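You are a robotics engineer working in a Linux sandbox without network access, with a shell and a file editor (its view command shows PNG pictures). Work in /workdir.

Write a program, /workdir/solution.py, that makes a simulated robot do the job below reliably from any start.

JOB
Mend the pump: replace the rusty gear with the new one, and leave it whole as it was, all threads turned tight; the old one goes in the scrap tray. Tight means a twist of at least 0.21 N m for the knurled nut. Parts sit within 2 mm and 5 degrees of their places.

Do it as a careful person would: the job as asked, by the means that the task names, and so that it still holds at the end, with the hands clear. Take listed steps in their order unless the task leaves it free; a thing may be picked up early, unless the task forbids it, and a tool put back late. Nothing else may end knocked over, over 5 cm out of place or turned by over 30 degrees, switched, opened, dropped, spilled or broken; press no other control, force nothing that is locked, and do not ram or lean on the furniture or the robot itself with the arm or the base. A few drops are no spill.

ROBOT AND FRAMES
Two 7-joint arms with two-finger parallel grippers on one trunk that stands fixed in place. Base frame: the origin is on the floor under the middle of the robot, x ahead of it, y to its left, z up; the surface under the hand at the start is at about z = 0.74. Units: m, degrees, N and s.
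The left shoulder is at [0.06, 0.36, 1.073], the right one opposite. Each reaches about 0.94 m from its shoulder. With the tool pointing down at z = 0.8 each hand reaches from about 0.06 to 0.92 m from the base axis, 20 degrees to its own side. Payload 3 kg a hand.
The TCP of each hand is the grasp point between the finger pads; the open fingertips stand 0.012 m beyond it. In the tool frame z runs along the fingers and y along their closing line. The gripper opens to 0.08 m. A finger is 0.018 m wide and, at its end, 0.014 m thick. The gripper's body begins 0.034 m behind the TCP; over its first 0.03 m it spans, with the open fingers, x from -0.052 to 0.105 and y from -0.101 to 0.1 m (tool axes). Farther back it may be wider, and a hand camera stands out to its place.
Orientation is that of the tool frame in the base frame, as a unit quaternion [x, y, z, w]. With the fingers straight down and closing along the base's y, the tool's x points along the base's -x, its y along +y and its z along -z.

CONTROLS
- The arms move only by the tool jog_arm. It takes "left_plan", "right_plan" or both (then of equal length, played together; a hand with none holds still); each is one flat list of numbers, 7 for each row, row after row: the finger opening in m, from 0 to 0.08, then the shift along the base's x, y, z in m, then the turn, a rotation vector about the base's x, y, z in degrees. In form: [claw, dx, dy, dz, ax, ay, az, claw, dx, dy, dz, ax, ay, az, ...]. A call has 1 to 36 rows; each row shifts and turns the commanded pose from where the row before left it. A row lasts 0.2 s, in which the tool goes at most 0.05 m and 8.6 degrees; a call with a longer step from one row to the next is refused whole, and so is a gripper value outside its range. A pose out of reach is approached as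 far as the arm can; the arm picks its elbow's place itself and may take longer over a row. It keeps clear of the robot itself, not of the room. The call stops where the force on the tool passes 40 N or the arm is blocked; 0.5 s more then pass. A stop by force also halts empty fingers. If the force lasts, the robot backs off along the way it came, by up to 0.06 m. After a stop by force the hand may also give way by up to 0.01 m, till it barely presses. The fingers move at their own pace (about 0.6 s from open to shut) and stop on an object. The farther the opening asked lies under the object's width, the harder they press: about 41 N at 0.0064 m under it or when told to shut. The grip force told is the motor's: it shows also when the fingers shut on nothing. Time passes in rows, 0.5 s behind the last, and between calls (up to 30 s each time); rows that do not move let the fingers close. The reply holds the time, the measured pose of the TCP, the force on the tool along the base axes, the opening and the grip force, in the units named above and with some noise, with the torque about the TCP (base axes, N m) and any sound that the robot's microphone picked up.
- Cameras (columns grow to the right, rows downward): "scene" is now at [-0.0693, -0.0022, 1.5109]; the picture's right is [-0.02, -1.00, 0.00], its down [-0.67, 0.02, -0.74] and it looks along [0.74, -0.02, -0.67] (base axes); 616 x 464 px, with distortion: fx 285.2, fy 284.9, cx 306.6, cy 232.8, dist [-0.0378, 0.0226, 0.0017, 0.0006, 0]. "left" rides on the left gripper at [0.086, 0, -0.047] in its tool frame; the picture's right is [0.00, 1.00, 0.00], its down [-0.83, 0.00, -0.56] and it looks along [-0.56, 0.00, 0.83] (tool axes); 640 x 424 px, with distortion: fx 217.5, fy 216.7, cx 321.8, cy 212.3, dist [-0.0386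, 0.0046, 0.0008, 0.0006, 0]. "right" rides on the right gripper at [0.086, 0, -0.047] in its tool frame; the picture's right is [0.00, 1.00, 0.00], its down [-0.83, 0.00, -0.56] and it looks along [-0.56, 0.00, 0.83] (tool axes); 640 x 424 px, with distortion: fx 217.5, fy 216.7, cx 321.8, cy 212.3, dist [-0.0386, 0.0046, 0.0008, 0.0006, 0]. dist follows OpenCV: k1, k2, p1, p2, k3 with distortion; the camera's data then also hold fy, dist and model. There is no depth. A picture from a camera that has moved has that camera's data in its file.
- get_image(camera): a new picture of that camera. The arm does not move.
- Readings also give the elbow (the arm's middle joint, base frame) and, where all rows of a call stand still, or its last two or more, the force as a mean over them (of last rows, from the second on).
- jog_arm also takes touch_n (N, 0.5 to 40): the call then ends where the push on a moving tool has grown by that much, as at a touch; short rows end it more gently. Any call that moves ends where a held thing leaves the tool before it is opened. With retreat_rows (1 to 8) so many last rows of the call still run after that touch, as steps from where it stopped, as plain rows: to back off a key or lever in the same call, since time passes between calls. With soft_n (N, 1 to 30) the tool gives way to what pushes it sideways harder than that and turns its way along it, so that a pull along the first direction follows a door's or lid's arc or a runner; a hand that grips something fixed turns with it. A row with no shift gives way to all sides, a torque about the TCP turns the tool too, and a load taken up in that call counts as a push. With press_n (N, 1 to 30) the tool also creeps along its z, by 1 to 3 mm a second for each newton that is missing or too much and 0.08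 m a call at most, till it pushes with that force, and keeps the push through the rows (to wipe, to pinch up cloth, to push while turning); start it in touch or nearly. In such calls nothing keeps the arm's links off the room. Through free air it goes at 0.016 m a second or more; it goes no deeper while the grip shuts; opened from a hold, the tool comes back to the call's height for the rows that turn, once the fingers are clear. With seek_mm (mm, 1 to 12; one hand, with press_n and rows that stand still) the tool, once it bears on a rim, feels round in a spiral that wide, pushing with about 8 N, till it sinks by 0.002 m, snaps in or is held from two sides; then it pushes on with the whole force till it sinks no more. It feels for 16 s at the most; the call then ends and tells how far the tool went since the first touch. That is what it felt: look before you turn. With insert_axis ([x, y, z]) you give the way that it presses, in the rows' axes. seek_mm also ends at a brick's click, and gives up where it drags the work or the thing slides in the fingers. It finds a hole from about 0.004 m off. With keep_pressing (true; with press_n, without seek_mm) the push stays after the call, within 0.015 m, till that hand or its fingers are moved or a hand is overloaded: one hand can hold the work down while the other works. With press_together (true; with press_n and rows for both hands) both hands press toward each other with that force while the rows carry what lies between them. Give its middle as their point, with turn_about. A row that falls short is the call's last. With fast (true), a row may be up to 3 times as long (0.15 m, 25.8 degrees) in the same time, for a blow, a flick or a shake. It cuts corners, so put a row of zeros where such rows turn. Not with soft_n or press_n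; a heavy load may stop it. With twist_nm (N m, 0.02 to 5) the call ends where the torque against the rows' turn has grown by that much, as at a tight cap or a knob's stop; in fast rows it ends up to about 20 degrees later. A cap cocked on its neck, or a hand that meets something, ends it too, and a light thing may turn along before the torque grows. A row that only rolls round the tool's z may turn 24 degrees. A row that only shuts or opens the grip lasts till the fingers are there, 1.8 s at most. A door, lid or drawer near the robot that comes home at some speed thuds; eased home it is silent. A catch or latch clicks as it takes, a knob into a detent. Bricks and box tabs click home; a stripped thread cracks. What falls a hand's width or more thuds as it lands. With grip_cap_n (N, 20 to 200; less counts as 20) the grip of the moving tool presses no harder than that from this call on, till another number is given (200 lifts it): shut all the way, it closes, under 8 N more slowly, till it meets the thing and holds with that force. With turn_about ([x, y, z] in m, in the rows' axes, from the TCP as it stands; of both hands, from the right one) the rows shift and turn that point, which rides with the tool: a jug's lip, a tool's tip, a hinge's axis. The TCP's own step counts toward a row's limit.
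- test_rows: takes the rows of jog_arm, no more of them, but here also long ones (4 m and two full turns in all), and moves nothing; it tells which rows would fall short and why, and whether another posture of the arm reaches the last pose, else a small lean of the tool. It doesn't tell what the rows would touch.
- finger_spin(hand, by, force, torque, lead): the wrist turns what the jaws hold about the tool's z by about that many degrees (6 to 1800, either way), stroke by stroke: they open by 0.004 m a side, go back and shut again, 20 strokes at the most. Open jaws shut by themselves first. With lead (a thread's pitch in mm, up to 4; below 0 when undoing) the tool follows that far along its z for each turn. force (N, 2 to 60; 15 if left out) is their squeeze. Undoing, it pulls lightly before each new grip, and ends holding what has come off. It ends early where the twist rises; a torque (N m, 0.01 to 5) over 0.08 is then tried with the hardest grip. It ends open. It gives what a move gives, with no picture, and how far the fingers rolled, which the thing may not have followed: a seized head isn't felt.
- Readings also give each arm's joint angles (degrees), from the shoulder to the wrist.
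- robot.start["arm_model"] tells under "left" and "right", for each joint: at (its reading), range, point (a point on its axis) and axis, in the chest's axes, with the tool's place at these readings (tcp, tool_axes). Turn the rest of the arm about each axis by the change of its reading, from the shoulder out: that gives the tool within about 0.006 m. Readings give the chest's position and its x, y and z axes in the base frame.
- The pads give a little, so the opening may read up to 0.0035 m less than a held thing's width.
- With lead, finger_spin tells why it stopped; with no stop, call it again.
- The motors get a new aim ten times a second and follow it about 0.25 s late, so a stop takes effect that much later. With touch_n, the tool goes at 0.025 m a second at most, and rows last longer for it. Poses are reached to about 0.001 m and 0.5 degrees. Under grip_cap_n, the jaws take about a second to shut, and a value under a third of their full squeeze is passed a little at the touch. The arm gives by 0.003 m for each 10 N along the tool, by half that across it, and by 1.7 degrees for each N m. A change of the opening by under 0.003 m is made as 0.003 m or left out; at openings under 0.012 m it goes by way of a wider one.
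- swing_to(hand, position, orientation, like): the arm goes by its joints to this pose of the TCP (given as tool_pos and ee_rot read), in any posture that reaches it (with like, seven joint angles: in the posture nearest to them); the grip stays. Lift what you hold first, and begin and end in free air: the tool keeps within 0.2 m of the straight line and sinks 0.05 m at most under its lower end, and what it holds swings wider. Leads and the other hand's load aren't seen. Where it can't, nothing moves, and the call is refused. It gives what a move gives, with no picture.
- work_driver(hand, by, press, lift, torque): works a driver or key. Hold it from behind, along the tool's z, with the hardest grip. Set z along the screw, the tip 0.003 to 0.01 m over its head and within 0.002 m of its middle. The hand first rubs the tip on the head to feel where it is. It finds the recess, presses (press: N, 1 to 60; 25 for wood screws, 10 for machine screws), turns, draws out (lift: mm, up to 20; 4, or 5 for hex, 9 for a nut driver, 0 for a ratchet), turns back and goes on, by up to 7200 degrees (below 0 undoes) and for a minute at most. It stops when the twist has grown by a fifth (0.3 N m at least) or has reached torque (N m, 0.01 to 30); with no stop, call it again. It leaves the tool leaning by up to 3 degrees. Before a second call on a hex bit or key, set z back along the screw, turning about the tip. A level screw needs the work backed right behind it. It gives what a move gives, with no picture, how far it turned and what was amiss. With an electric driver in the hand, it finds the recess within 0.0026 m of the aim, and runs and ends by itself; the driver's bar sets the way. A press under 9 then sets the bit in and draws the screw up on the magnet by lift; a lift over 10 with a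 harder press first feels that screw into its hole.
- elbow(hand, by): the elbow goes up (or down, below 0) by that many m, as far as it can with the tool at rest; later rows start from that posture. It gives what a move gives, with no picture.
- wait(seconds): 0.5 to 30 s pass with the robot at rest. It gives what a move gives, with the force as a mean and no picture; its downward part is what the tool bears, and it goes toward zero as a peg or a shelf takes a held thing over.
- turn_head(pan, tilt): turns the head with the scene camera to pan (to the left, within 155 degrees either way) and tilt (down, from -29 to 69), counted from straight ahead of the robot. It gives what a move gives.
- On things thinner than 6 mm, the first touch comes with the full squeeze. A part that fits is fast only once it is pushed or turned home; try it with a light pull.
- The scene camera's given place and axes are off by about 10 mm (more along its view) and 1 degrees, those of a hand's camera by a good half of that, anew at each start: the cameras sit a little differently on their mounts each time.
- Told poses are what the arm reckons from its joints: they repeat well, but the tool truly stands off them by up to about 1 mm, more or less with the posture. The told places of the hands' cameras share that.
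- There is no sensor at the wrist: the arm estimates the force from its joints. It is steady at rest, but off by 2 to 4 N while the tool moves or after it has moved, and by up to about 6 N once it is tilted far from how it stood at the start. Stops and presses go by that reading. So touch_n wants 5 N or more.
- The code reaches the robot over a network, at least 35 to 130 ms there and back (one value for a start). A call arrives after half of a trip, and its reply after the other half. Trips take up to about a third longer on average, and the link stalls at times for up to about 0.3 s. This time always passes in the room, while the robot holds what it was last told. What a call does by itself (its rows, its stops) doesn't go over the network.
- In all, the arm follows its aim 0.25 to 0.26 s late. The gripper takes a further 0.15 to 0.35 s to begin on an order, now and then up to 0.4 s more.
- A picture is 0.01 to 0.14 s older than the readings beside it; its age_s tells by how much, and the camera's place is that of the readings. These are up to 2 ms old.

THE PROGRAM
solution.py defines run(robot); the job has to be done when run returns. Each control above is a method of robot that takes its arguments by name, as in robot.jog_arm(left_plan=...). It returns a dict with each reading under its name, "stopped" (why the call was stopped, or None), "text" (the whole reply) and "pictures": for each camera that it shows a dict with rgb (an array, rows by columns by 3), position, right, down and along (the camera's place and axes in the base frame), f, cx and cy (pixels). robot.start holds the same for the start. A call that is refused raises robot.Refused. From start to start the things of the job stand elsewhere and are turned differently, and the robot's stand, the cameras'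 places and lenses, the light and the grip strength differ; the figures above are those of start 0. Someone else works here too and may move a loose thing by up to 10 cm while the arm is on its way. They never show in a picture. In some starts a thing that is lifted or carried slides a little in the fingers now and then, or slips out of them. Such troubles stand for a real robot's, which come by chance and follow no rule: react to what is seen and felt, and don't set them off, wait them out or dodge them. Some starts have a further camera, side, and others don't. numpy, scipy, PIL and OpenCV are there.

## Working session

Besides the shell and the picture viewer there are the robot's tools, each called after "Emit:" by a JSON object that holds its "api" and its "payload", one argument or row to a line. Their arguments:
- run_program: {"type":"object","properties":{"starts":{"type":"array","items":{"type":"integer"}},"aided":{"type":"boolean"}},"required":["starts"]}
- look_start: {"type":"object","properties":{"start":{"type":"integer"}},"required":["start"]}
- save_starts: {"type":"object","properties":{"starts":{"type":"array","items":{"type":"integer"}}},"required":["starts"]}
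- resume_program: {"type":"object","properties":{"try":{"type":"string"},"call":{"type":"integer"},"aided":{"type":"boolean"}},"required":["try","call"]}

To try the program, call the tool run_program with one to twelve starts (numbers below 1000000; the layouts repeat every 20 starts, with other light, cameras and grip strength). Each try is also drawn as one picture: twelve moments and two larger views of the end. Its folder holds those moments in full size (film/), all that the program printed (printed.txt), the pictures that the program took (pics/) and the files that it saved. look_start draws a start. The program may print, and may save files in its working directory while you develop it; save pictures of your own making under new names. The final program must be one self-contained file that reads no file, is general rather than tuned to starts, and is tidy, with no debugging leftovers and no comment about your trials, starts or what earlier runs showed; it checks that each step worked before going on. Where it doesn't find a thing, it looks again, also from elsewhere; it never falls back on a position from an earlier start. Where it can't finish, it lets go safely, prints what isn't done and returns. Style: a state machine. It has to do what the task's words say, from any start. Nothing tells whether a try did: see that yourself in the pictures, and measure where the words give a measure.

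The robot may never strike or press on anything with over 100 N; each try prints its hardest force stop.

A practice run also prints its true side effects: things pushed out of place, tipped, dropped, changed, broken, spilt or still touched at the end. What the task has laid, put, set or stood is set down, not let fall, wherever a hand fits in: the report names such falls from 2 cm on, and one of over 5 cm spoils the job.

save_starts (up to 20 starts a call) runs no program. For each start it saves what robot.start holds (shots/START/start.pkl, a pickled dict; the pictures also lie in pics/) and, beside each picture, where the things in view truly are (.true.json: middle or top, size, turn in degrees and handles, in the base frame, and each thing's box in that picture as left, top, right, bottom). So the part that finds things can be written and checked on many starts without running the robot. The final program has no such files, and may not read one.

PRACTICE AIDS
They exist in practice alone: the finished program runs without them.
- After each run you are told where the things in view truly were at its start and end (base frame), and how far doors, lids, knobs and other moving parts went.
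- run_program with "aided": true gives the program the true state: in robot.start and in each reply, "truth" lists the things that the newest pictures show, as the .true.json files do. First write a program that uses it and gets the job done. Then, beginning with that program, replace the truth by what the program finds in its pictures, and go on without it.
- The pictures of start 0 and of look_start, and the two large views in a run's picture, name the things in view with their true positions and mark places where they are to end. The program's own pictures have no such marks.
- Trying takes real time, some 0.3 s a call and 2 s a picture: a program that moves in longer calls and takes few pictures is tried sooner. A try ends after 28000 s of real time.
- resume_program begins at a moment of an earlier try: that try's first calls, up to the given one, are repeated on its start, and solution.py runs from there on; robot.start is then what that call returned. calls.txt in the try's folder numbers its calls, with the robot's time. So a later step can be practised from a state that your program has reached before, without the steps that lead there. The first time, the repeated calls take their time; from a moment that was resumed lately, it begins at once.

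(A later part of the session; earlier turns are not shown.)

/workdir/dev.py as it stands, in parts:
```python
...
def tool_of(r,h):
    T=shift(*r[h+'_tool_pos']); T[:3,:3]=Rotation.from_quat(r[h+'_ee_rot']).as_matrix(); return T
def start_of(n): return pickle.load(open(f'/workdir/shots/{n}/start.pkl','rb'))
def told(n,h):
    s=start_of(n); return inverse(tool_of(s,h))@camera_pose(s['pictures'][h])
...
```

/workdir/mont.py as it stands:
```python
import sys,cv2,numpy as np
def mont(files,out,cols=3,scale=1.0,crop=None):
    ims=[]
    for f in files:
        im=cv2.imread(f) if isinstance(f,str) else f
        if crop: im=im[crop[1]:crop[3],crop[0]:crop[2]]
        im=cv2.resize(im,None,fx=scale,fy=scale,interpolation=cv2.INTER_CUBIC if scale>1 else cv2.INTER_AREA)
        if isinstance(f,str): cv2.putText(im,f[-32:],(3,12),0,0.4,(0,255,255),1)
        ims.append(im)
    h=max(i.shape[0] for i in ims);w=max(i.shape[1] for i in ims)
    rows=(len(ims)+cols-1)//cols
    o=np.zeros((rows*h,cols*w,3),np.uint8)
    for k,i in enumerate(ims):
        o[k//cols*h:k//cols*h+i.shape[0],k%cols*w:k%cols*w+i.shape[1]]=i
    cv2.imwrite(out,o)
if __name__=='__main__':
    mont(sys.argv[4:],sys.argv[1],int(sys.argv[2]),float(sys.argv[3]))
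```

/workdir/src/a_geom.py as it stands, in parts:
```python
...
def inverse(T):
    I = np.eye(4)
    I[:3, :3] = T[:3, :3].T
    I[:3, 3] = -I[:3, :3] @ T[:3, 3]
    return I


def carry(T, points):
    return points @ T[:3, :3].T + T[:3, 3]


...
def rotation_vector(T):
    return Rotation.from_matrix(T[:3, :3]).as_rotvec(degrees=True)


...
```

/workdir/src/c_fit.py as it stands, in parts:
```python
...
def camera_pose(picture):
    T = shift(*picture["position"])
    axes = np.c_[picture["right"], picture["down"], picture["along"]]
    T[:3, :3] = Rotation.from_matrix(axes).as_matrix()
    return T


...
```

Emit:
{"api": "run_program", "payload": {
  "starts": [2,7,13,1,6,11],
  "aided": true
}}

```text
start 2: the program ran to its end; ended at 58 s after 54 calls; force stops 0; side effects: none; picture: runs/012_start2/film.png
truly, at the start (base frame, m): drive gear middle [0.63, -0.081, 0.798], turned -90.0 degrees; new gear middle [0.57, -0.302, 0.767], turned 82.0 degrees; wear plate middle [0.63, -0.1, 0.798], turned -90.0 degrees; pump cover middle [0.63, -0.1, 0.813], turned -90.0 degrees; knurled nut middle [0.63, -0.042, 0.832], turned -90.0 degrees; knurled nut middle [0.63, -0.158, 0.832], turned -90.0 degrees; scrap top [0.68, 0.2, 0.744], turned -90.0 degrees; scrap tray middle [0.68, 0.2, 0.755], turned -90.0 degrees; gear block middle [0.69, -0.34, 0.752], turned -90.0 degrees; gear pump leaflet middle [0.914, -0.156, 0.873], turned -102.0 degrees
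truly, at the end (base frame, m): drive gear middle [0.63, -0.081, 0.798], turned -90.0 degrees; new gear middle [0.57, -0.302, 0.767], turned 82.0 degrees; wear plate middle [0.63, -0.1, 0.798], turned -90.0 degrees; pump cover middle [0.63, -0.1, 0.813], turned -90.0 degrees; knurled nut middle [0.63, -0.042, 0.832], turned -90.0 degrees; knurled nut middle [0.63, -0.158, 0.832], turned -90.0 degrees; scrap top [0.68, 0.2, 0.744], turned -90.0 degrees; scrap tray middle [0.68, 0.2, 0.755], turned -90.0 degrees; gear pump leaflet middle [0.914, -0.156, 0.873], turned -102.0 degrees
{'stopped': None, 'text': 'every row is in reach', 'every row is in reach': '', 'truth': [{'name': 'drive gear', 'centre': [0.63, -0.081, 0.798], 'size': [0.045, 0.045, 0.079], 'yaw': -90.0, 'tilt': 0, 'foot_top_z': [0.759, 0.838]}, {'name': 'new gear', 'centre': [0.57, -0.302, 0.767], 'size': [0.045, 0.045, 0.055], 'yaw': 82.0, 'tilt': 0, 'foot_top_z': [0.74, 0.795]}, {'name': 'wear plate', 'centre': [0.63, -0.1, 0.798], 'size': [0.14, 0.058, 0.008], 'yaw': -90.0, 'tilt': 0, 'foot_top_z': [0.794, 0.802]}, {'name': 'pump cover', 'centre': [0.63, -0.1, 0.813], 'size': [0.14, 0.058, 0.022], 'yaw': -90.0, 'tilt': 0, 'foot_top_z': [0.802, 0.824]}, {'name': 'knurled nut', 'centre': [0.63, -0.042, 0.832], 'size': [0.028, 0.028, 0.032], 'yaw': -90.0, 'tilt': 0, 'foot_top_z': [0.816, 0.848]}, {'name': 'knurled nut', 'centre': [0.63, -0.158, 0.832], 'size': [0.028, 0.028, 0.032], 'yaw': -90.0, 'tilt': 0, 'foot_top_z': [0.816, 0.848]}, {'name': 'scrap', 'top': [0.68, 0.2, 0.744], 'size': [0.14, 0.11], 'yaw': -90.0}, {'name': 'scrap tray', 'centre': [0.68, 0.2, 0.755], 'size': [0.15, 0.12, 0.03], 'yaw': -90.0, 'tilt': 0, 'foot_top_z': [0.74, 0.77]}, {'name': 'gear block', 'centre': [0.69, -0.34, 0.752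], 'size': [0.082, 0.064, 0.024], 'yaw': -90.0, 'tilt': 0, 'foot_top_z': [0.74, 0.764]}, {'name': 'gear pump leaflet', 'centre': [0.914, -0.156, 0.873], 'size': [0.42, 0.193, 0.265], 'yaw': -102.0, 'tilt': 0, 'foot_top_z': [0.74, 1.005]}]}
right hand would fall short: row 2, 3 (row 2: the arm is stretched; short by 0.23 m and 0.0 degrees; another posture of the arm reaches the last pose)
right hand would fall short: row 3 (row 3: joint 2, 7 at its end (1 is at the shoulder); short by 0.001 m and 92.0 degrees; another posture of the arm reaches the last pose)
every row is in reach
right hand would fall short: row 1 (row 1: the arm would meet the other arm; short by 0.168 m and 0.0 degrees; no clear posture reaches the last pose from here)

start 7: the program ran to its end; ended at 58 s after 54 calls; force stops 0; side effects: none; picture: runs/012_start7/film.png
truly, at the start (base frame, m): drive gear middle [0.73, -0.081, 0.798], turned -90.0 degrees; new gear middle [0.839, -0.21, 0.767], turned -94.0 degrees; wear plate middle [0.73, -0.1, 0.798], turned -90.0 degrees; pump cover middle [0.73, -0.1, 0.813], turned -90.0 degrees; knurled nut middle [0.73, -0.042, 0.832], turned -90.0 degrees; knurled nut middle [0.73, -0.158, 0.832], turned -90.0 degrees; scrap top [0.78, 0.2, 0.744], turned -90.0 degrees; scrap tray middle [0.78, 0.2, 0.755], turned -90.0 degrees
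truly, at the end (base frame, m): drive gear middle [0.73, -0.081, 0.798], turned -90.0 degrees; new gear middle [0.839, -0.21, 0.767], turned -94.0 degrees; wear plate middle [0.73, -0.1, 0.798], turned -90.0 degrees; pump cover middle [0.73, -0.1, 0.813], turned -90.0 degrees; knurled nut middle [0.73, -0.042, 0.832], turned -90.0 degrees; knurled nut middle [0.73, -0.158, 0.832], turned -90.0 degrees; scrap top [0.78, 0.2, 0.744], turned -90.0 degrees; scrap tray middle [0.78, 0.2, 0.755], turned -90.0 degrees; gear pump leaflet middle [1.044, -0.131, 0.873], turned -91.0 degrees
{'stopped': None, 'text': 'every row is in reach', 'every row is in reach': '', 'truth': [{'name': 'drive gear', 'centre': [0.73, -0.081, 0.798], 'size': [0.045, 0.045, 0.079], 'yaw': -90.0, 'tilt': 0, 'foot_top_z': [0.759, 0.838]}, {'name': 'new gear', 'centre': [0.839, -0.21, 0.767], 'size': [0.045, 0.045, 0.055], 'yaw': -94.0, 'tilt': 0, 'foot_top_z': [0.74, 0.795]}, {'name': 'wear plate', 'centre': [0.73, -0.1, 0.798], 'size': [0.14, 0.058, 0.008], 'yaw': -90.0, 'tilt': 0, 'foot_top_z': [0.794, 0.802]}, {'name': 'pump cover', 'centre': [0.73, -0.1, 0.813], 'size': [0.14, 0.058, 0.022], 'yaw': -90.0, 'tilt': 0, 'foot_top_z': [0.802, 0.824]}, {'name': 'knurled nut', 'centre': [0.73, -0.042, 0.832], 'size': [0.028, 0.028, 0.032], 'yaw': -90.0, 'tilt': 0, 'foot_top_z': [0.816, 0.848]}, {'name': 'knurled nut', 'centre': [0.73, -0.158, 0.832], 'size': [0.028, 0.028, 0.032], 'yaw': -90.0, 'tilt': 0, 'foot_top_z': [0.816, 0.848]}, {'name': 'scrap', 'top': [0.78, 0.2, 0.744], 'size': [0.14, 0.11], 'yaw': -90.0}, {'name': 'scrap tray', 'centre': [0.78, 0.2, 0.755], 'size': [0.15, 0.12, 0.03], 'yaw': -90.0, 'tilt': 0, 'foot_top_z': [0.74, 0.77]}]}
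right hand would fall short: row 2, 3 (row 2: the arm is stretched; short by 0.165 m and 0.0 degrees; another posture of the arm reaches the last pose)
right hand would fall short: row 3 (row 3: joint 2, 7 at its end (1 is at the shoulder); short by 0.001 m and 74.0 degrees; another posture of the arm reaches the last pose)
every row is in reach
right hand would fall short: row 1 (row 1: the arm would meet the other arm; short by 0.302 m and 0.0 degrees; no clear posture reaches the last pose from here)

start 13: the program ran to its end; ended at 56 s after 54 calls; force stops 0; side effects: none; picture: runs/012_start13/film.png
truly, at the start (base frame, m): drive gear middle [0.68, 0.019, 0.798], turned -90.0 degrees; new gear middle [0.798, 0.093, 0.767], turned -139.0 degrees; wear plate middle [0.68, 0.0, 0.798], turned -90.0 degrees; pump cover middle [0.68, 0.0, 0.813], turned -90.0 degrees; knurled nut middle [0.68, 0.058, 0.832], turned -90.0 degrees; knurled nut middle [0.68, -0.058, 0.832], turned -90.0 degrees; scrap top [0.73, 0.3, 0.744], turned -90.0 degrees; gear block middle [0.74, -0.24, 0.752], turned -90.0 degrees; scrap tray middle [0.73, 0.3, 0.755], turned -90.0 degrees
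truly, at the end (base frame, m): drive gear middle [0.68, 0.019, 0.798], turned -90.0 degrees; new gear middle [0.798, 0.093, 0.767], turned -139.0 degrees; wear plate middle [0.68, 0.0, 0.798], turned -90.0 degrees; pump cover middle [0.68, 0.0, 0.813], turned -90.0 degrees; knurled nut middle [0.68, 0.058, 0.832], turned -90.0 degrees; knurled nut middle [0.68, -0.058, 0.832], turned -90.0 degrees; scrap top [0.73, 0.3, 0.744], turned -90.0 degrees; scrap tray middle [0.73, 0.3, 0.755], turned -90.0 degrees; gear pump leaflet middle [0.988, -0.035, 0.873], turned -82.0 degrees
{'stopped': None, 'text': 'every row is in reach', 'every row is in reach': '', 'truth': [{'name': 'drive gear', 'centre': [0.68, 0.019, 0.798], 'size': [0.045, 0.045, 0.079], 'yaw': -90.0, 'tilt': 0, 'foot_top_z': [0.759, 0.838]}, {'name': 'new gear', 'centre': [0.798, 0.093, 0.767], 'size': [0.045, 0.045, 0.055], 'yaw': -139.0, 'tilt': 0, 'foot_top_z': [0.74, 0.795]}, {'name': 'wear plate', 'centre': [0.68, 0.0, 0.798], 'size': [0.14, 0.058, 0.008], 'yaw': -90.0, 'tilt': 0, 'foot_top_z': [0.794, 0.802]}, {'name': 'pump cover', 'centre': [0.68, 0.0, 0.813], 'size': [0.14, 0.058, 0.022], 'yaw': -90.0, 'tilt': 0, 'foot_top_z': [0.802, 0.824]}, {'name': 'knurled nut', 'centre': [0.68, 0.058, 0.832], 'size': [0.028, 0.028, 0.032], 'yaw': -90.0, 'tilt': 0, 'foot_top_z': [0.816, 0.848]}, {'name': 'knurled nut', 'centre': [0.68, -0.058, 0.832], 'size': [0.028, 0.028, 0.032], 'yaw': -90.0, 'tilt': 0, 'foot_top_z': [0.816, 0.848]}, {'name': 'scrap', 'top': [0.73, 0.3, 0.744], 'size': [0.14, 0.11], 'yaw': -90.0}, {'name': 'gear block', 'centre': [0.74, -0.24, 0.752], 'size': [0.082, 0.064, 0.024], 'yaw': -90.0, 'tilt': 0, 'foot_top_z': [0.74, 0.764]}, {'name': 'scrap tray', 'centre': [0.73, 0.3, 0.755],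 'size': [0.15, 0.12, 0.03], 'yaw': -90.0, 'tilt': 0, 'foot_top_z': [0.74, 0.77]}]}
right hand would fall short: row 2, 3, 4 (row 2: the arm is stretched; short by 0.254 m and 0.0 degrees; another posture of the arm reaches the last pose)
right hand would fall short: row 3 (row 3: joint 7 at its end (1 is at the shoulder); short by 0.0 m and 84.0 degrees; another posture of the arm reaches the last pose)
right hand would fall short: row 1 (row 1: the arm is stretched; short by 0.001 m and 10.0 degrees; no clear posture reaches the last pose from here; it does with the tool turned by [5.0, 0.0, -30.0] degrees about the base axes)
right hand would fall short: row 1 (row 1: the arm would meet the other arm; short by 0.276 m and 0.0 degrees; no clear posture reaches the last pose from here)

start 1: the program ran to its end; ended at 58 s after 54 calls; force stops 0; side effects: none; picture: runs/012_start1/film.png
truly, at the start (base frame, m): drive gear middle [0.63, -0.081, 0.798], turned -90.0 degrees; new gear middle [0.666, -0.258, 0.762], turned 86.0 degrees; wear plate middle [0.63, -0.1, 0.798], turned -90.0 degrees; pump cover middle [0.63, -0.1, 0.813], turned -90.0 degrees; knurled nut middle [0.63, -0.042, 0.832], turned -90.0 degrees; knurled nut middle [0.63, -0.158, 0.832], turned -90.0 degrees; scrap top [0.68, 0.2, 0.744], turned -90.0 degrees; scrap tray middle [0.68, 0.2, 0.755], turned -90.0 degrees; gear block middle [0.739, -0.279, 0.752], turned -98.0 degrees
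truly, at the end (base frame, m): drive gear middle [0.63, -0.081, 0.798], turned -90.0 degrees; new gear middle [0.666, -0.258, 0.762], turned 86.0 degrees; wear plate middle [0.63, -0.1, 0.798], turned -90.0 degrees; pump cover middle [0.63, -0.1, 0.813], turned -90.0 degrees; knurled nut middle [0.63, -0.042, 0.832], turned -90.0 degrees; knurled nut middle [0.63, -0.158, 0.832], turned -90.0 degrees; scrap top [0.68, 0.2, 0.744], turned -90.0 degrees; scrap tray middle [0.68, 0.2, 0.755], turned -90.0 degrees
{'stopped': None, 'text': 'every row is in reach', 'every row is in reach': '', 'truth': [{'name': 'drive gear', 'centre': [0.63, -0.081, 0.798], 'size': [0.045, 0.045, 0.079], 'yaw': -90.0, 'tilt': 0, 'foot_top_z': [0.759, 0.838]}, {'name': 'new gear', 'centre': [0.666, -0.258, 0.762], 'size': [0.045, 0.045, 0.055], 'yaw': 86.0, 'tilt': 90, 'foot_top_z': [0.73, 0.793]}, {'name': 'wear plate', 'centre': [0.63, -0.1, 0.798], 'size': [0.14, 0.058, 0.008], 'yaw': -90.0, 'tilt': 0, 'foot_top_z': [0.794, 0.802]}, {'name': 'pump cover', 'centre': [0.63, -0.1, 0.813], 'size': [0.14, 0.058, 0.022], 'yaw': -90.0, 'tilt': 0, 'foot_top_z': [0.802, 0.824]}, {'name': 'knurled nut', 'centre': [0.63, -0.042, 0.832], 'size': [0.028, 0.028, 0.032], 'yaw': -90.0, 'tilt': 0, 'foot_top_z': [0.816, 0.848]}, {'name': 'knurled nut', 'centre': [0.63, -0.158, 0.832], 'size': [0.028, 0.028, 0.032], 'yaw': -90.0, 'tilt': 0, 'foot_top_z': [0.816, 0.848]}, {'name': 'scrap', 'top': [0.68, 0.2, 0.744], 'size': [0.14, 0.11], 'yaw': -90.0}, {'name': 'scrap tray', 'centre': [0.68, 0.2, 0.755], 'size': [0.15, 0.12, 0.03], 'yaw': -90.0, 'tilt': 0, 'foot_top_z': [0.74, 0.77]}, {'name': 'gear block', 'centre': [0.739, -0.279, 0.752], 'size': [0.082, 0.064, 0.024], 'yaw': -98.0, 'tilt': 0, 'foot_top_z':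 [0.74, 0.764]}]}
right hand would fall short: row 2, 3 (row 2: the arm is stretched; short by 0.166 m and 0.0 degrees; another posture of the arm reaches the last pose)
right hand would fall short: row 3 (row 3: joint 2, 7 at its end (1 is at the shoulder); short by 0.001 m and 82.0 degrees; another posture of the arm reaches the last pose)
every row is in reach
right hand would fall short: row 1 (row 1: the arm would meet the other arm; short by 0.243 m and 0.0 degrees; no clear posture reaches the last pose from here)

start 6: the program ran to its end; ended at 54 s after 54 calls; force stops 0; side effects: none; picture: runs/012_start6/film.png
truly, at the start (base frame, m): drive gear middle [0.73, -0.081, 0.798], turned -90.0 degrees; new gear middle [0.627, -0.111, 0.767], turned 17.0 degrees; wear plate middle [0.73, -0.1, 0.798], turned -90.0 degrees; pump cover middle [0.73, -0.1, 0.813], turned -90.0 degrees; knurled nut middle [0.73, -0.042, 0.832], turned -90.0 degrees; knurled nut middle [0.73, -0.158, 0.832], turned -90.0 degrees; scrap top [0.78, 0.2, 0.744], turned -90.0 degrees; scrap tray middle [0.78, 0.2, 0.755], turned -90.0 degrees; gear block middle [0.79, -0.34, 0.752], turned -90.0 degrees
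truly, at the end (base frame, m): drive gear middle [0.73, -0.081, 0.798], turned -90.0 degrees; new gear middle [0.627, -0.111, 0.767], turned 17.0 degrees; wear plate middle [0.73, -0.1, 0.798], turned -90.0 degrees; pump cover middle [0.73, -0.1, 0.813], turned -90.0 degrees; knurled nut middle [0.73, -0.042, 0.832], turned -90.0 degrees; knurled nut middle [0.73, -0.158, 0.832], turned -90.0 degrees; scrap top [0.78, 0.2, 0.744], turned -90.0 degrees; scrap tray middle [0.78, 0.2, 0.755], turned -90.0 degrees; gear pump leaflet middle [1.037, -0.094, 0.873], turned -107.0 degrees
{'stopped': None, 'text': 'every row is in reach', 'every row is in reach': '', 'truth': [{'name': 'drive gear', 'centre': [0.73, -0.081, 0.798], 'size': [0.045, 0.045, 0.079], 'yaw': -90.0, 'tilt': 0, 'foot_top_z': [0.759, 0.838]}, {'name': 'new gear', 'centre': [0.627, -0.111, 0.767], 'size': [0.045, 0.045, 0.055], 'yaw': 17.0, 'tilt': 0, 'foot_top_z': [0.74, 0.795]}, {'name': 'wear plate', 'centre': [0.73, -0.1, 0.798], 'size': [0.14, 0.058, 0.008], 'yaw': -90.0, 'tilt': 0, 'foot_top_z': [0.794, 0.802]}, {'name': 'pump cover', 'centre': [0.73, -0.1, 0.813], 'size': [0.14, 0.058, 0.022], 'yaw': -90.0, 'tilt': 0, 'foot_top_z': [0.802, 0.824]}, {'name': 'knurled nut', 'centre': [0.73, -0.042, 0.832], 'size': [0.028, 0.028, 0.032], 'yaw': -90.0, 'tilt': 0, 'foot_top_z': [0.816, 0.848]}, {'name': 'knurled nut', 'centre': [0.73, -0.158, 0.832], 'size': [0.028, 0.028, 0.032], 'yaw': -90.0, 'tilt': 0, 'foot_top_z': [0.816, 0.848]}, {'name': 'scrap', 'top': [0.78, 0.2, 0.744], 'size': [0.14, 0.11], 'yaw': -90.0}, {'name': 'scrap tray', 'centre': [0.78, 0.2, 0.755], 'size': [0.15, 0.12, 0.03], 'yaw': -90.0, 'tilt': 0, 'foot_top_z': [0.74, 0.77]}, {'name': 'gear block', 'centre': [0.79, -0.34, 0.752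], 'size': [0.082, 0.064, 0.024], 'yaw': -90.0, 'tilt': 0, 'foot_top_z': [0.74, 0.764]}]}
right hand would fall short: row 2, 3 (row 2: the arm is stretched; short by 0.17 m and 0.0 degrees; another posture of the arm reaches the last pose)
right hand would fall short: row 3 (row 3: joint 2, 7 at its end (1 is at the shoulder); short by 0.001 m and 80.0 degrees; another posture of the arm reaches the last pose)
every row is in reach
right hand would fall short: row 1 (row 1: the arm would meet the other arm; short by 0.224 m and 0.0 degrees; no clear posture reaches the last pose from here)

start 11: the program ran to its end; ended at 58 s after 54 calls; force stops 0; side effects: none; picture: runs/012_start11/film.png
truly, at the start (base frame, m): drive gear middle [0.63, -0.081, 0.798], turned -90.0 degrees; new gear middle [0.777, -0.342, 0.767], turned -131.0 degrees; wear plate middle [0.63, -0.1, 0.798], turned -90.0 degrees; pump cover middle [0.63, -0.1, 0.813], turned -90.0 degrees; knurled nut middle [0.63, -0.042, 0.832], turned -90.0 degrees; knurled nut middle [0.63, -0.158, 0.832], turned -90.0 degrees; scrap top [0.68, 0.2, 0.744], turned -90.0 degrees; gear block middle [0.69, -0.34, 0.752], turned -90.0 degrees; scrap tray middle [0.68, 0.2, 0.755], turned -90.0 degrees
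truly, at the end (base frame, m): drive gear middle [0.63, -0.081, 0.798], turned -90.0 degrees; new gear middle [0.777, -0.342, 0.767], turned -131.0 degrees; wear plate middle [0.63, -0.1, 0.798], turned -90.0 degrees; pump cover middle [0.63, -0.1, 0.813], turned -90.0 degrees; knurled nut middle [0.63, -0.042, 0.832], turned -90.0 degrees; knurled nut middle [0.63, -0.158, 0.832], turned -90.0 degrees; scrap top [0.68, 0.2, 0.744], turned -90.0 degrees; scrap tray middle [0.68, 0.2, 0.755], turned -90.0 degrees
{'stopped': None, 'text': 'every row is in reach', 'every row is in reach': '', 'truth': [{'name': 'drive gear', 'centre': [0.63, -0.081, 0.798], 'size': [0.045, 0.045, 0.079], 'yaw': -90.0, 'tilt': 0, 'foot_top_z': [0.759, 0.838]}, {'name': 'new gear', 'centre': [0.777, -0.342, 0.767], 'size': [0.045, 0.045, 0.055], 'yaw': -131.0, 'tilt': 0, 'foot_top_z': [0.74, 0.795]}, {'name': 'wear plate', 'centre': [0.63, -0.1, 0.798], 'size': [0.14, 0.058, 0.008], 'yaw': -90.0, 'tilt': 0, 'foot_top_z': [0.794, 0.802]}, {'name': 'pump cover', 'centre': [0.63, -0.1, 0.813], 'size': [0.14, 0.058, 0.022], 'yaw': -90.0, 'tilt': 0, 'foot_top_z': [0.802, 0.824]}, {'name': 'knurled nut', 'centre': [0.63, -0.042, 0.832], 'size': [0.028, 0.028, 0.032], 'yaw': -90.0, 'tilt': 0, 'foot_top_z': [0.816, 0.848]}, {'name': 'knurled nut', 'centre': [0.63, -0.158, 0.832], 'size': [0.028, 0.028, 0.032], 'yaw': -90.0, 'tilt': 0, 'foot_top_z': [0.816, 0.848]}, {'name': 'scrap', 'top': [0.68, 0.2, 0.744], 'size': [0.14, 0.11], 'yaw': -90.0}, {'name': 'gear block', 'centre': [0.69, -0.34, 0.752], 'size': [0.082, 0.064, 0.024], 'yaw': -90.0, 'tilt': 0, 'foot_top_z': [0.74, 0.764]}, {'name': 'scrap tray', 'centre': [0.68, 0.2, 0.755], 'size': [0.15, 0.12, 0.03], 'yaw': -90.0, 'tilt': 0, 'foot_top_z':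 [0.74, 0.77]}]}
right hand would fall short: row 2, 3 (row 2: the arm is stretched; short by 0.234 m and 0.0 degrees; another posture of the arm reaches the last pose)
right hand would fall short: row 3 (row 3: joint 2, 7 at its end (1 is at the shoulder); short by 0.002 m and 97.0 degrees; another posture of the arm reaches the last pose)
every row is in reach
right hand would fall short: row 1 (row 1: the arm would meet the other arm; short by 0.154 m and 0.0 degrees; no clear posture reaches the last pose from here; it does with the tool turned by [0.0, -30.0, 0.0] degrees about the base axes)
```

```bash
cd /workdir && python3 - <<'E'
from dev import *
np.set_printoptions(precision=2,suppress=True,linewidth=170)
s,log=pickle.load(open('runs/012_start2/log.pkl','rb'))
print('start',told(2,'right')[:3,3]*1000)
for l in log:
    A=tool_of(l['after'],'right');B=tool_of(l['before'],'right');C=camera_pose(l['pic'])
    M=inverse(A)@C
    print(M[:3,3]*1000,rotation_vector(inverse(told(2,'right'))@M),'base-frame offset',(C[:3,3]-carry(A,np.array([.086,0,-.0474])))*1000,'settle',(A-B)[:3,3]*1000,rotation_vector(A@inverse(B)),l['after']['right_finger_gap'])
print(json.dumps(start_of(0)['arm_model']['right']))
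for n in range(20):
    s=start_of(n); T={}
    for f in glob.glob(f'shots/{n}/pics/*.true.json'):
        for t in json.load(open(f))['things']: T[t['name']]=t
    p=np.array(T['wear plate']['centre'][:2]); g=T['new gear']; L=T.get('gear pump leaflet'); tr=p+[.05,.3]
    R=np.array([.06,-.36]);Lf=np.array([.06,.36]); gc=np.array(g['centre'][:2]); x=''
    if L:
        a=math.radians(L['yaw']+90); nrm=np.array([math.cos(a),math.sin(a)]); d=gc-np.array(L['centre'][:2]); x='leaf %.3f side %.2f'%(-d@nrm-.0965,d@[-nrm[1],nrm[0]])
    print(n,p,'pump R/L %.2f %.2f'%(norm(p-R),norm(p-Lf)),'tray %.2f %.2f'%(norm(tr-R),norm(tr-Lf)),'gear',(gc-p).round(3),'%.2f %.2f'%(norm(gc-R),norm(gc-Lf)),x)
E
```

```text
start [ 86.7   -0.1  -47.67]
[ 86.6  -0.1 -47.5] [-0.09  0.01  0.01] base-frame offset [-0.6  -0.11  0.1 ] settle [ 0.   0.  -0.1] [0.23 0.   0.  ] 0.08
[ 86.61  -0.21 -47.47] [ 0.01 -0.02 -0.  ] base-frame offset [-0.61 -0.21  0.07] settle [-0.2 -0.1 -0.1] [ 0.   -0.11 -0.  ] 0.08
[ 85.2   -0.54 -47.54] [0.01 0.01 0.09] base-frame offset [-0.54 -0.8   0.14] settle [0.  0.  0.3] [-0.08 -0.08  0.16] 0.0499
[ 86.09  -1.06 -47.66] [0.   0.07 0.16] base-frame offset [-0.81 -0.69  0.27] settle [0.1 0.  0.1] [-0.   -0.   -0.15] 0.0299
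[ 86.73   0.14 -47.27] [-0.04  0.03  0.01] base-frame offset [-0.61 -0.41 -0.13] settle [ 0.1  0.2 -0.1] [-0.15  0.06 -0.11] 0.014
[ 85.87   0.93 -47.38] [ 0.03  0.03 -0.03] base-frame offset [-0.93  0.13 -0.02] settle [0.  0.  0.1] [ 0.   -0.   -0.16] 0.0
[ 85.44   1.16 -47.59] [ 0.05 -0.09 -0.05] base-frame offset [-1.22 -0.42  0.19] settle [0. 0. 0.] [ 0.04  0.11 -0.26] 0.0796
[ 84.89   0.43 -47.26] [-0.01  0.07 -0.  ] base-frame offset [-1.11 -0.42 -0.14] settle [-0.1 -0.1  0. ] [ 0.   -0.   -0.23] 0.0796
[ 85.1   -0.35 -47.55] [ 0.02  0.1  -0.06] base-frame offset [-0.88 -0.39  0.15] settle [ 0.  -0.1  0.1] [-0.   -0.   -0.36] 0.0796
[ 86.2    0.92 -47.3 ] [ 0.    0.03 -0.04] base-frame offset [-0.92 -0.2  -0.1 ] settle [ 0.5 -0.3 -0.1] [ 0.08 -0.08  0.16] 0.0796
[ 86.02   0.79 -47.06] [ 0.03  0.01 -0.04] base-frame offset [-0.79 -0.13 -0.31] settle [ 0.  -0.2  0.1] [ 0.16 -0.   -0.  ] 0.0796
[ 86.68  -0.12 -47.96] [0.03 0.03 0.1 ] base-frame offset [-0.66 -0.52  0.3 ] settle [0.3 0.2 0.2] [-0.17  0.05  0.23] 0.0796
[ 86.37  -0.96 -47.72] [0.   0.05 0.13] base-frame offset [-0.94 -0.41  0.32] settle [ 0.  -0.2  0.3] [0. 0. 0.] 0.0796
[ 86.41  -0.01 -47.65] [ 0.03 -0.01  0.06] base-frame offset [-0.41 -0.01  0.24] settle [0.  0.1 0. ] [0. 0. 0.] 0.0796
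[ 86.58  -0.47 -47.71] [-0.03  0.    0.02] base-frame offset [-0.58 -0.47  0.31] settle [-0.1  0.  -0.2] [0. 0. 0.] 0.0796
{"at": [8.21, 13.52, 4.74, 108.17, -1.32, 58.3, 13.62], "range": [[-164.0, 164.0], [-99.0, 99.0], [-164.0, 164.0], [6.0, 174.0], [-164.0, 164.0], [-33.0, 179.0], [-209.0, 119.0]], "point": [[0.06, -0.36, 0.0], [0.06, -0.36, 0.0], [0.1331, -0.3495, 0.3072], [0.2112, -0.3313, 0.288], [0.5716, -0.2467, 0.1568], [0.5716, -0.2467, 0.1568], [0.6573, -0.2261, 0.0499]], "axis": [[0.0, 0.0, 1.0], [-0.1428, 0.9898, 0.0], [0.2313, 0.0334, 0.9723], [-0.2218, 0.9749, 0.0193], [0.8278, 0.1988, -0.5246], [-0.2337, 0.9723, -0.0003], [0.0011, -0.0001, -1.0]], "slides": [false, false, false, false, false, false, false], "tcp": [0.6574, -0.2261, -0.0501], "tool_axes": [[-1.0, 0.0018, -0.0011], [0.0018, 1.0, -0.0001], [0.0011, -0.0001, -1.0]]}
0 [0.73 0.  ] pump R/L 0.76 0.76 tray 0.98 0.72 gear [ 0.02 -0.34] 0.69 0.99 
1 [ 0.63 -0.1 ] pump R/L 0.63 0.73 tray 0.84 0.64 gear [ 0.04 -0.16] 0.61 0.87 
2 [ 0.63 -0.1 ] pump R/L 0.63 0.73 tray 0.84 0.64 gear [-0.06 -0.2 ] 0.51 0.84 leaf 0.210 side -0.21
3 [ 0.63 -0.1 ] pump R/L 0.63 0.73 tray 0.84 0.64 gear [-0.05 -0.2 ] 0.52 0.84 
4 [ 0.68 -0.15] pump R/L 0.65 0.80 tray 0.84 0.70 gear [ 0.01 -0.34] 0.64 1.06 leaf 0.154 side -0.37
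5 [ 0.63 -0.1 ] pump R/L 0.63 0.73 tray 0.84 0.64 gear [-0.02 -0.21] 0.55 0.87 leaf 0.169 side -0.17
6 [ 0.73 -0.1 ] pump R/L 0.72 0.81 tray 0.91 0.74 gear [-0.1  -0.01] 0.62 0.74 
7 [ 0.73 -0.1 ] pump R/L 0.72 0.81 tray 0.91 0.74 gear [ 0.11 -0.11] 0.79 0.97 
8 [ 0.63 -0.2 ] pump R/L 0.59 0.80 tray 0.77 0.67 gear [ 0.13 -0.04] 0.71 0.92 
9 [ 0.63 -0.2 ] pump R/L 0.59 0.80 tray 0.77 0.67 gear [ 0.11 -0.1 ] 0.68 0.95 
10 [ 0.68 -0.2 ] pump R/L 0.64 0.84 tray 0.81 0.72 gear [ 0.14 -0.34] 0.79 1.18 
11 [ 0.63 -0.1 ] pump R/L 0.63 0.73 tray 0.84 0.64 gear [ 0.15 -0.24] 0.72 1.00 
12 [ 0.63 -0.1 ] pump R/L 0.63 0.73 tray 0.84 0.64 gear [ 0.1  -0.01] 0.72 0.82 leaf 0.089 side 0.02
13 [0.68 0.  ] pump R/L 0.72 0.72 tray 0.94 0.67 gear [0.12 0.09] 0.87 0.78 
14 [ 0.73 -0.15] pump R/L 0.70 0.84 tray 0.88 0.75 gear [-0.01 -0.2 ] 0.66 0.97 
15 [ 0.63 -0.05] pump R/L 0.65 0.70 tray 0.87 0.63 gear [ 0.11 -0.08] 0.72 0.84 
16 [ 0.63 -0.1 ] pump R/L 0.63 0.73 tray 0.84 0.64 gear [0.1  0.02] 0.73 0.80 leaf 0.054 side 0.02
17 [ 0.63 -0.15] pump R/L 0.61 0.76 tray 0.80 0.65 gear [ 0.21 -0.22] 0.79 1.07 leaf -0.099 side -0.34
18 [ 0.63 -0.15] pump R/L 0.61 0.76 tray 0.80 0.65 gear [-0.04 -0.22] 0.53 0.90 leaf 0.157 side -0.13
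19 [ 0.73 -0.15] pump R/L 0.70 0.84 tray 0.88 0.75 gear [ 0.07 -0.36] 0.76 1.15 
```

```bash
cd /workdir && python3 - <<'E'
from dev import *
from mont import mont
s,log=pickle.load(open('runs/012_start2/log.pkl','rb'))
ims=[cv2.rotate(log[i]['pic']['rgb'][:,:,::-1].copy(),cv2.ROTATE_180) for i in (1,2,3,4,5,9,10,11,12)]
mont(ims,'v/a.png',3,0.8)
ims=[cv2.resize(cv2.rotate(log[i]['pic']['rgb'][:,:,::-1].copy(),cv2.ROTATE_180)[0:150,100:540],None,fx=3.5,fy=3.5,interpolation=cv2.INTER_CUBIC) for i in (13,3)]
mont(ims,'v/b.png',1,1)
E
```

```text
(no output)
```

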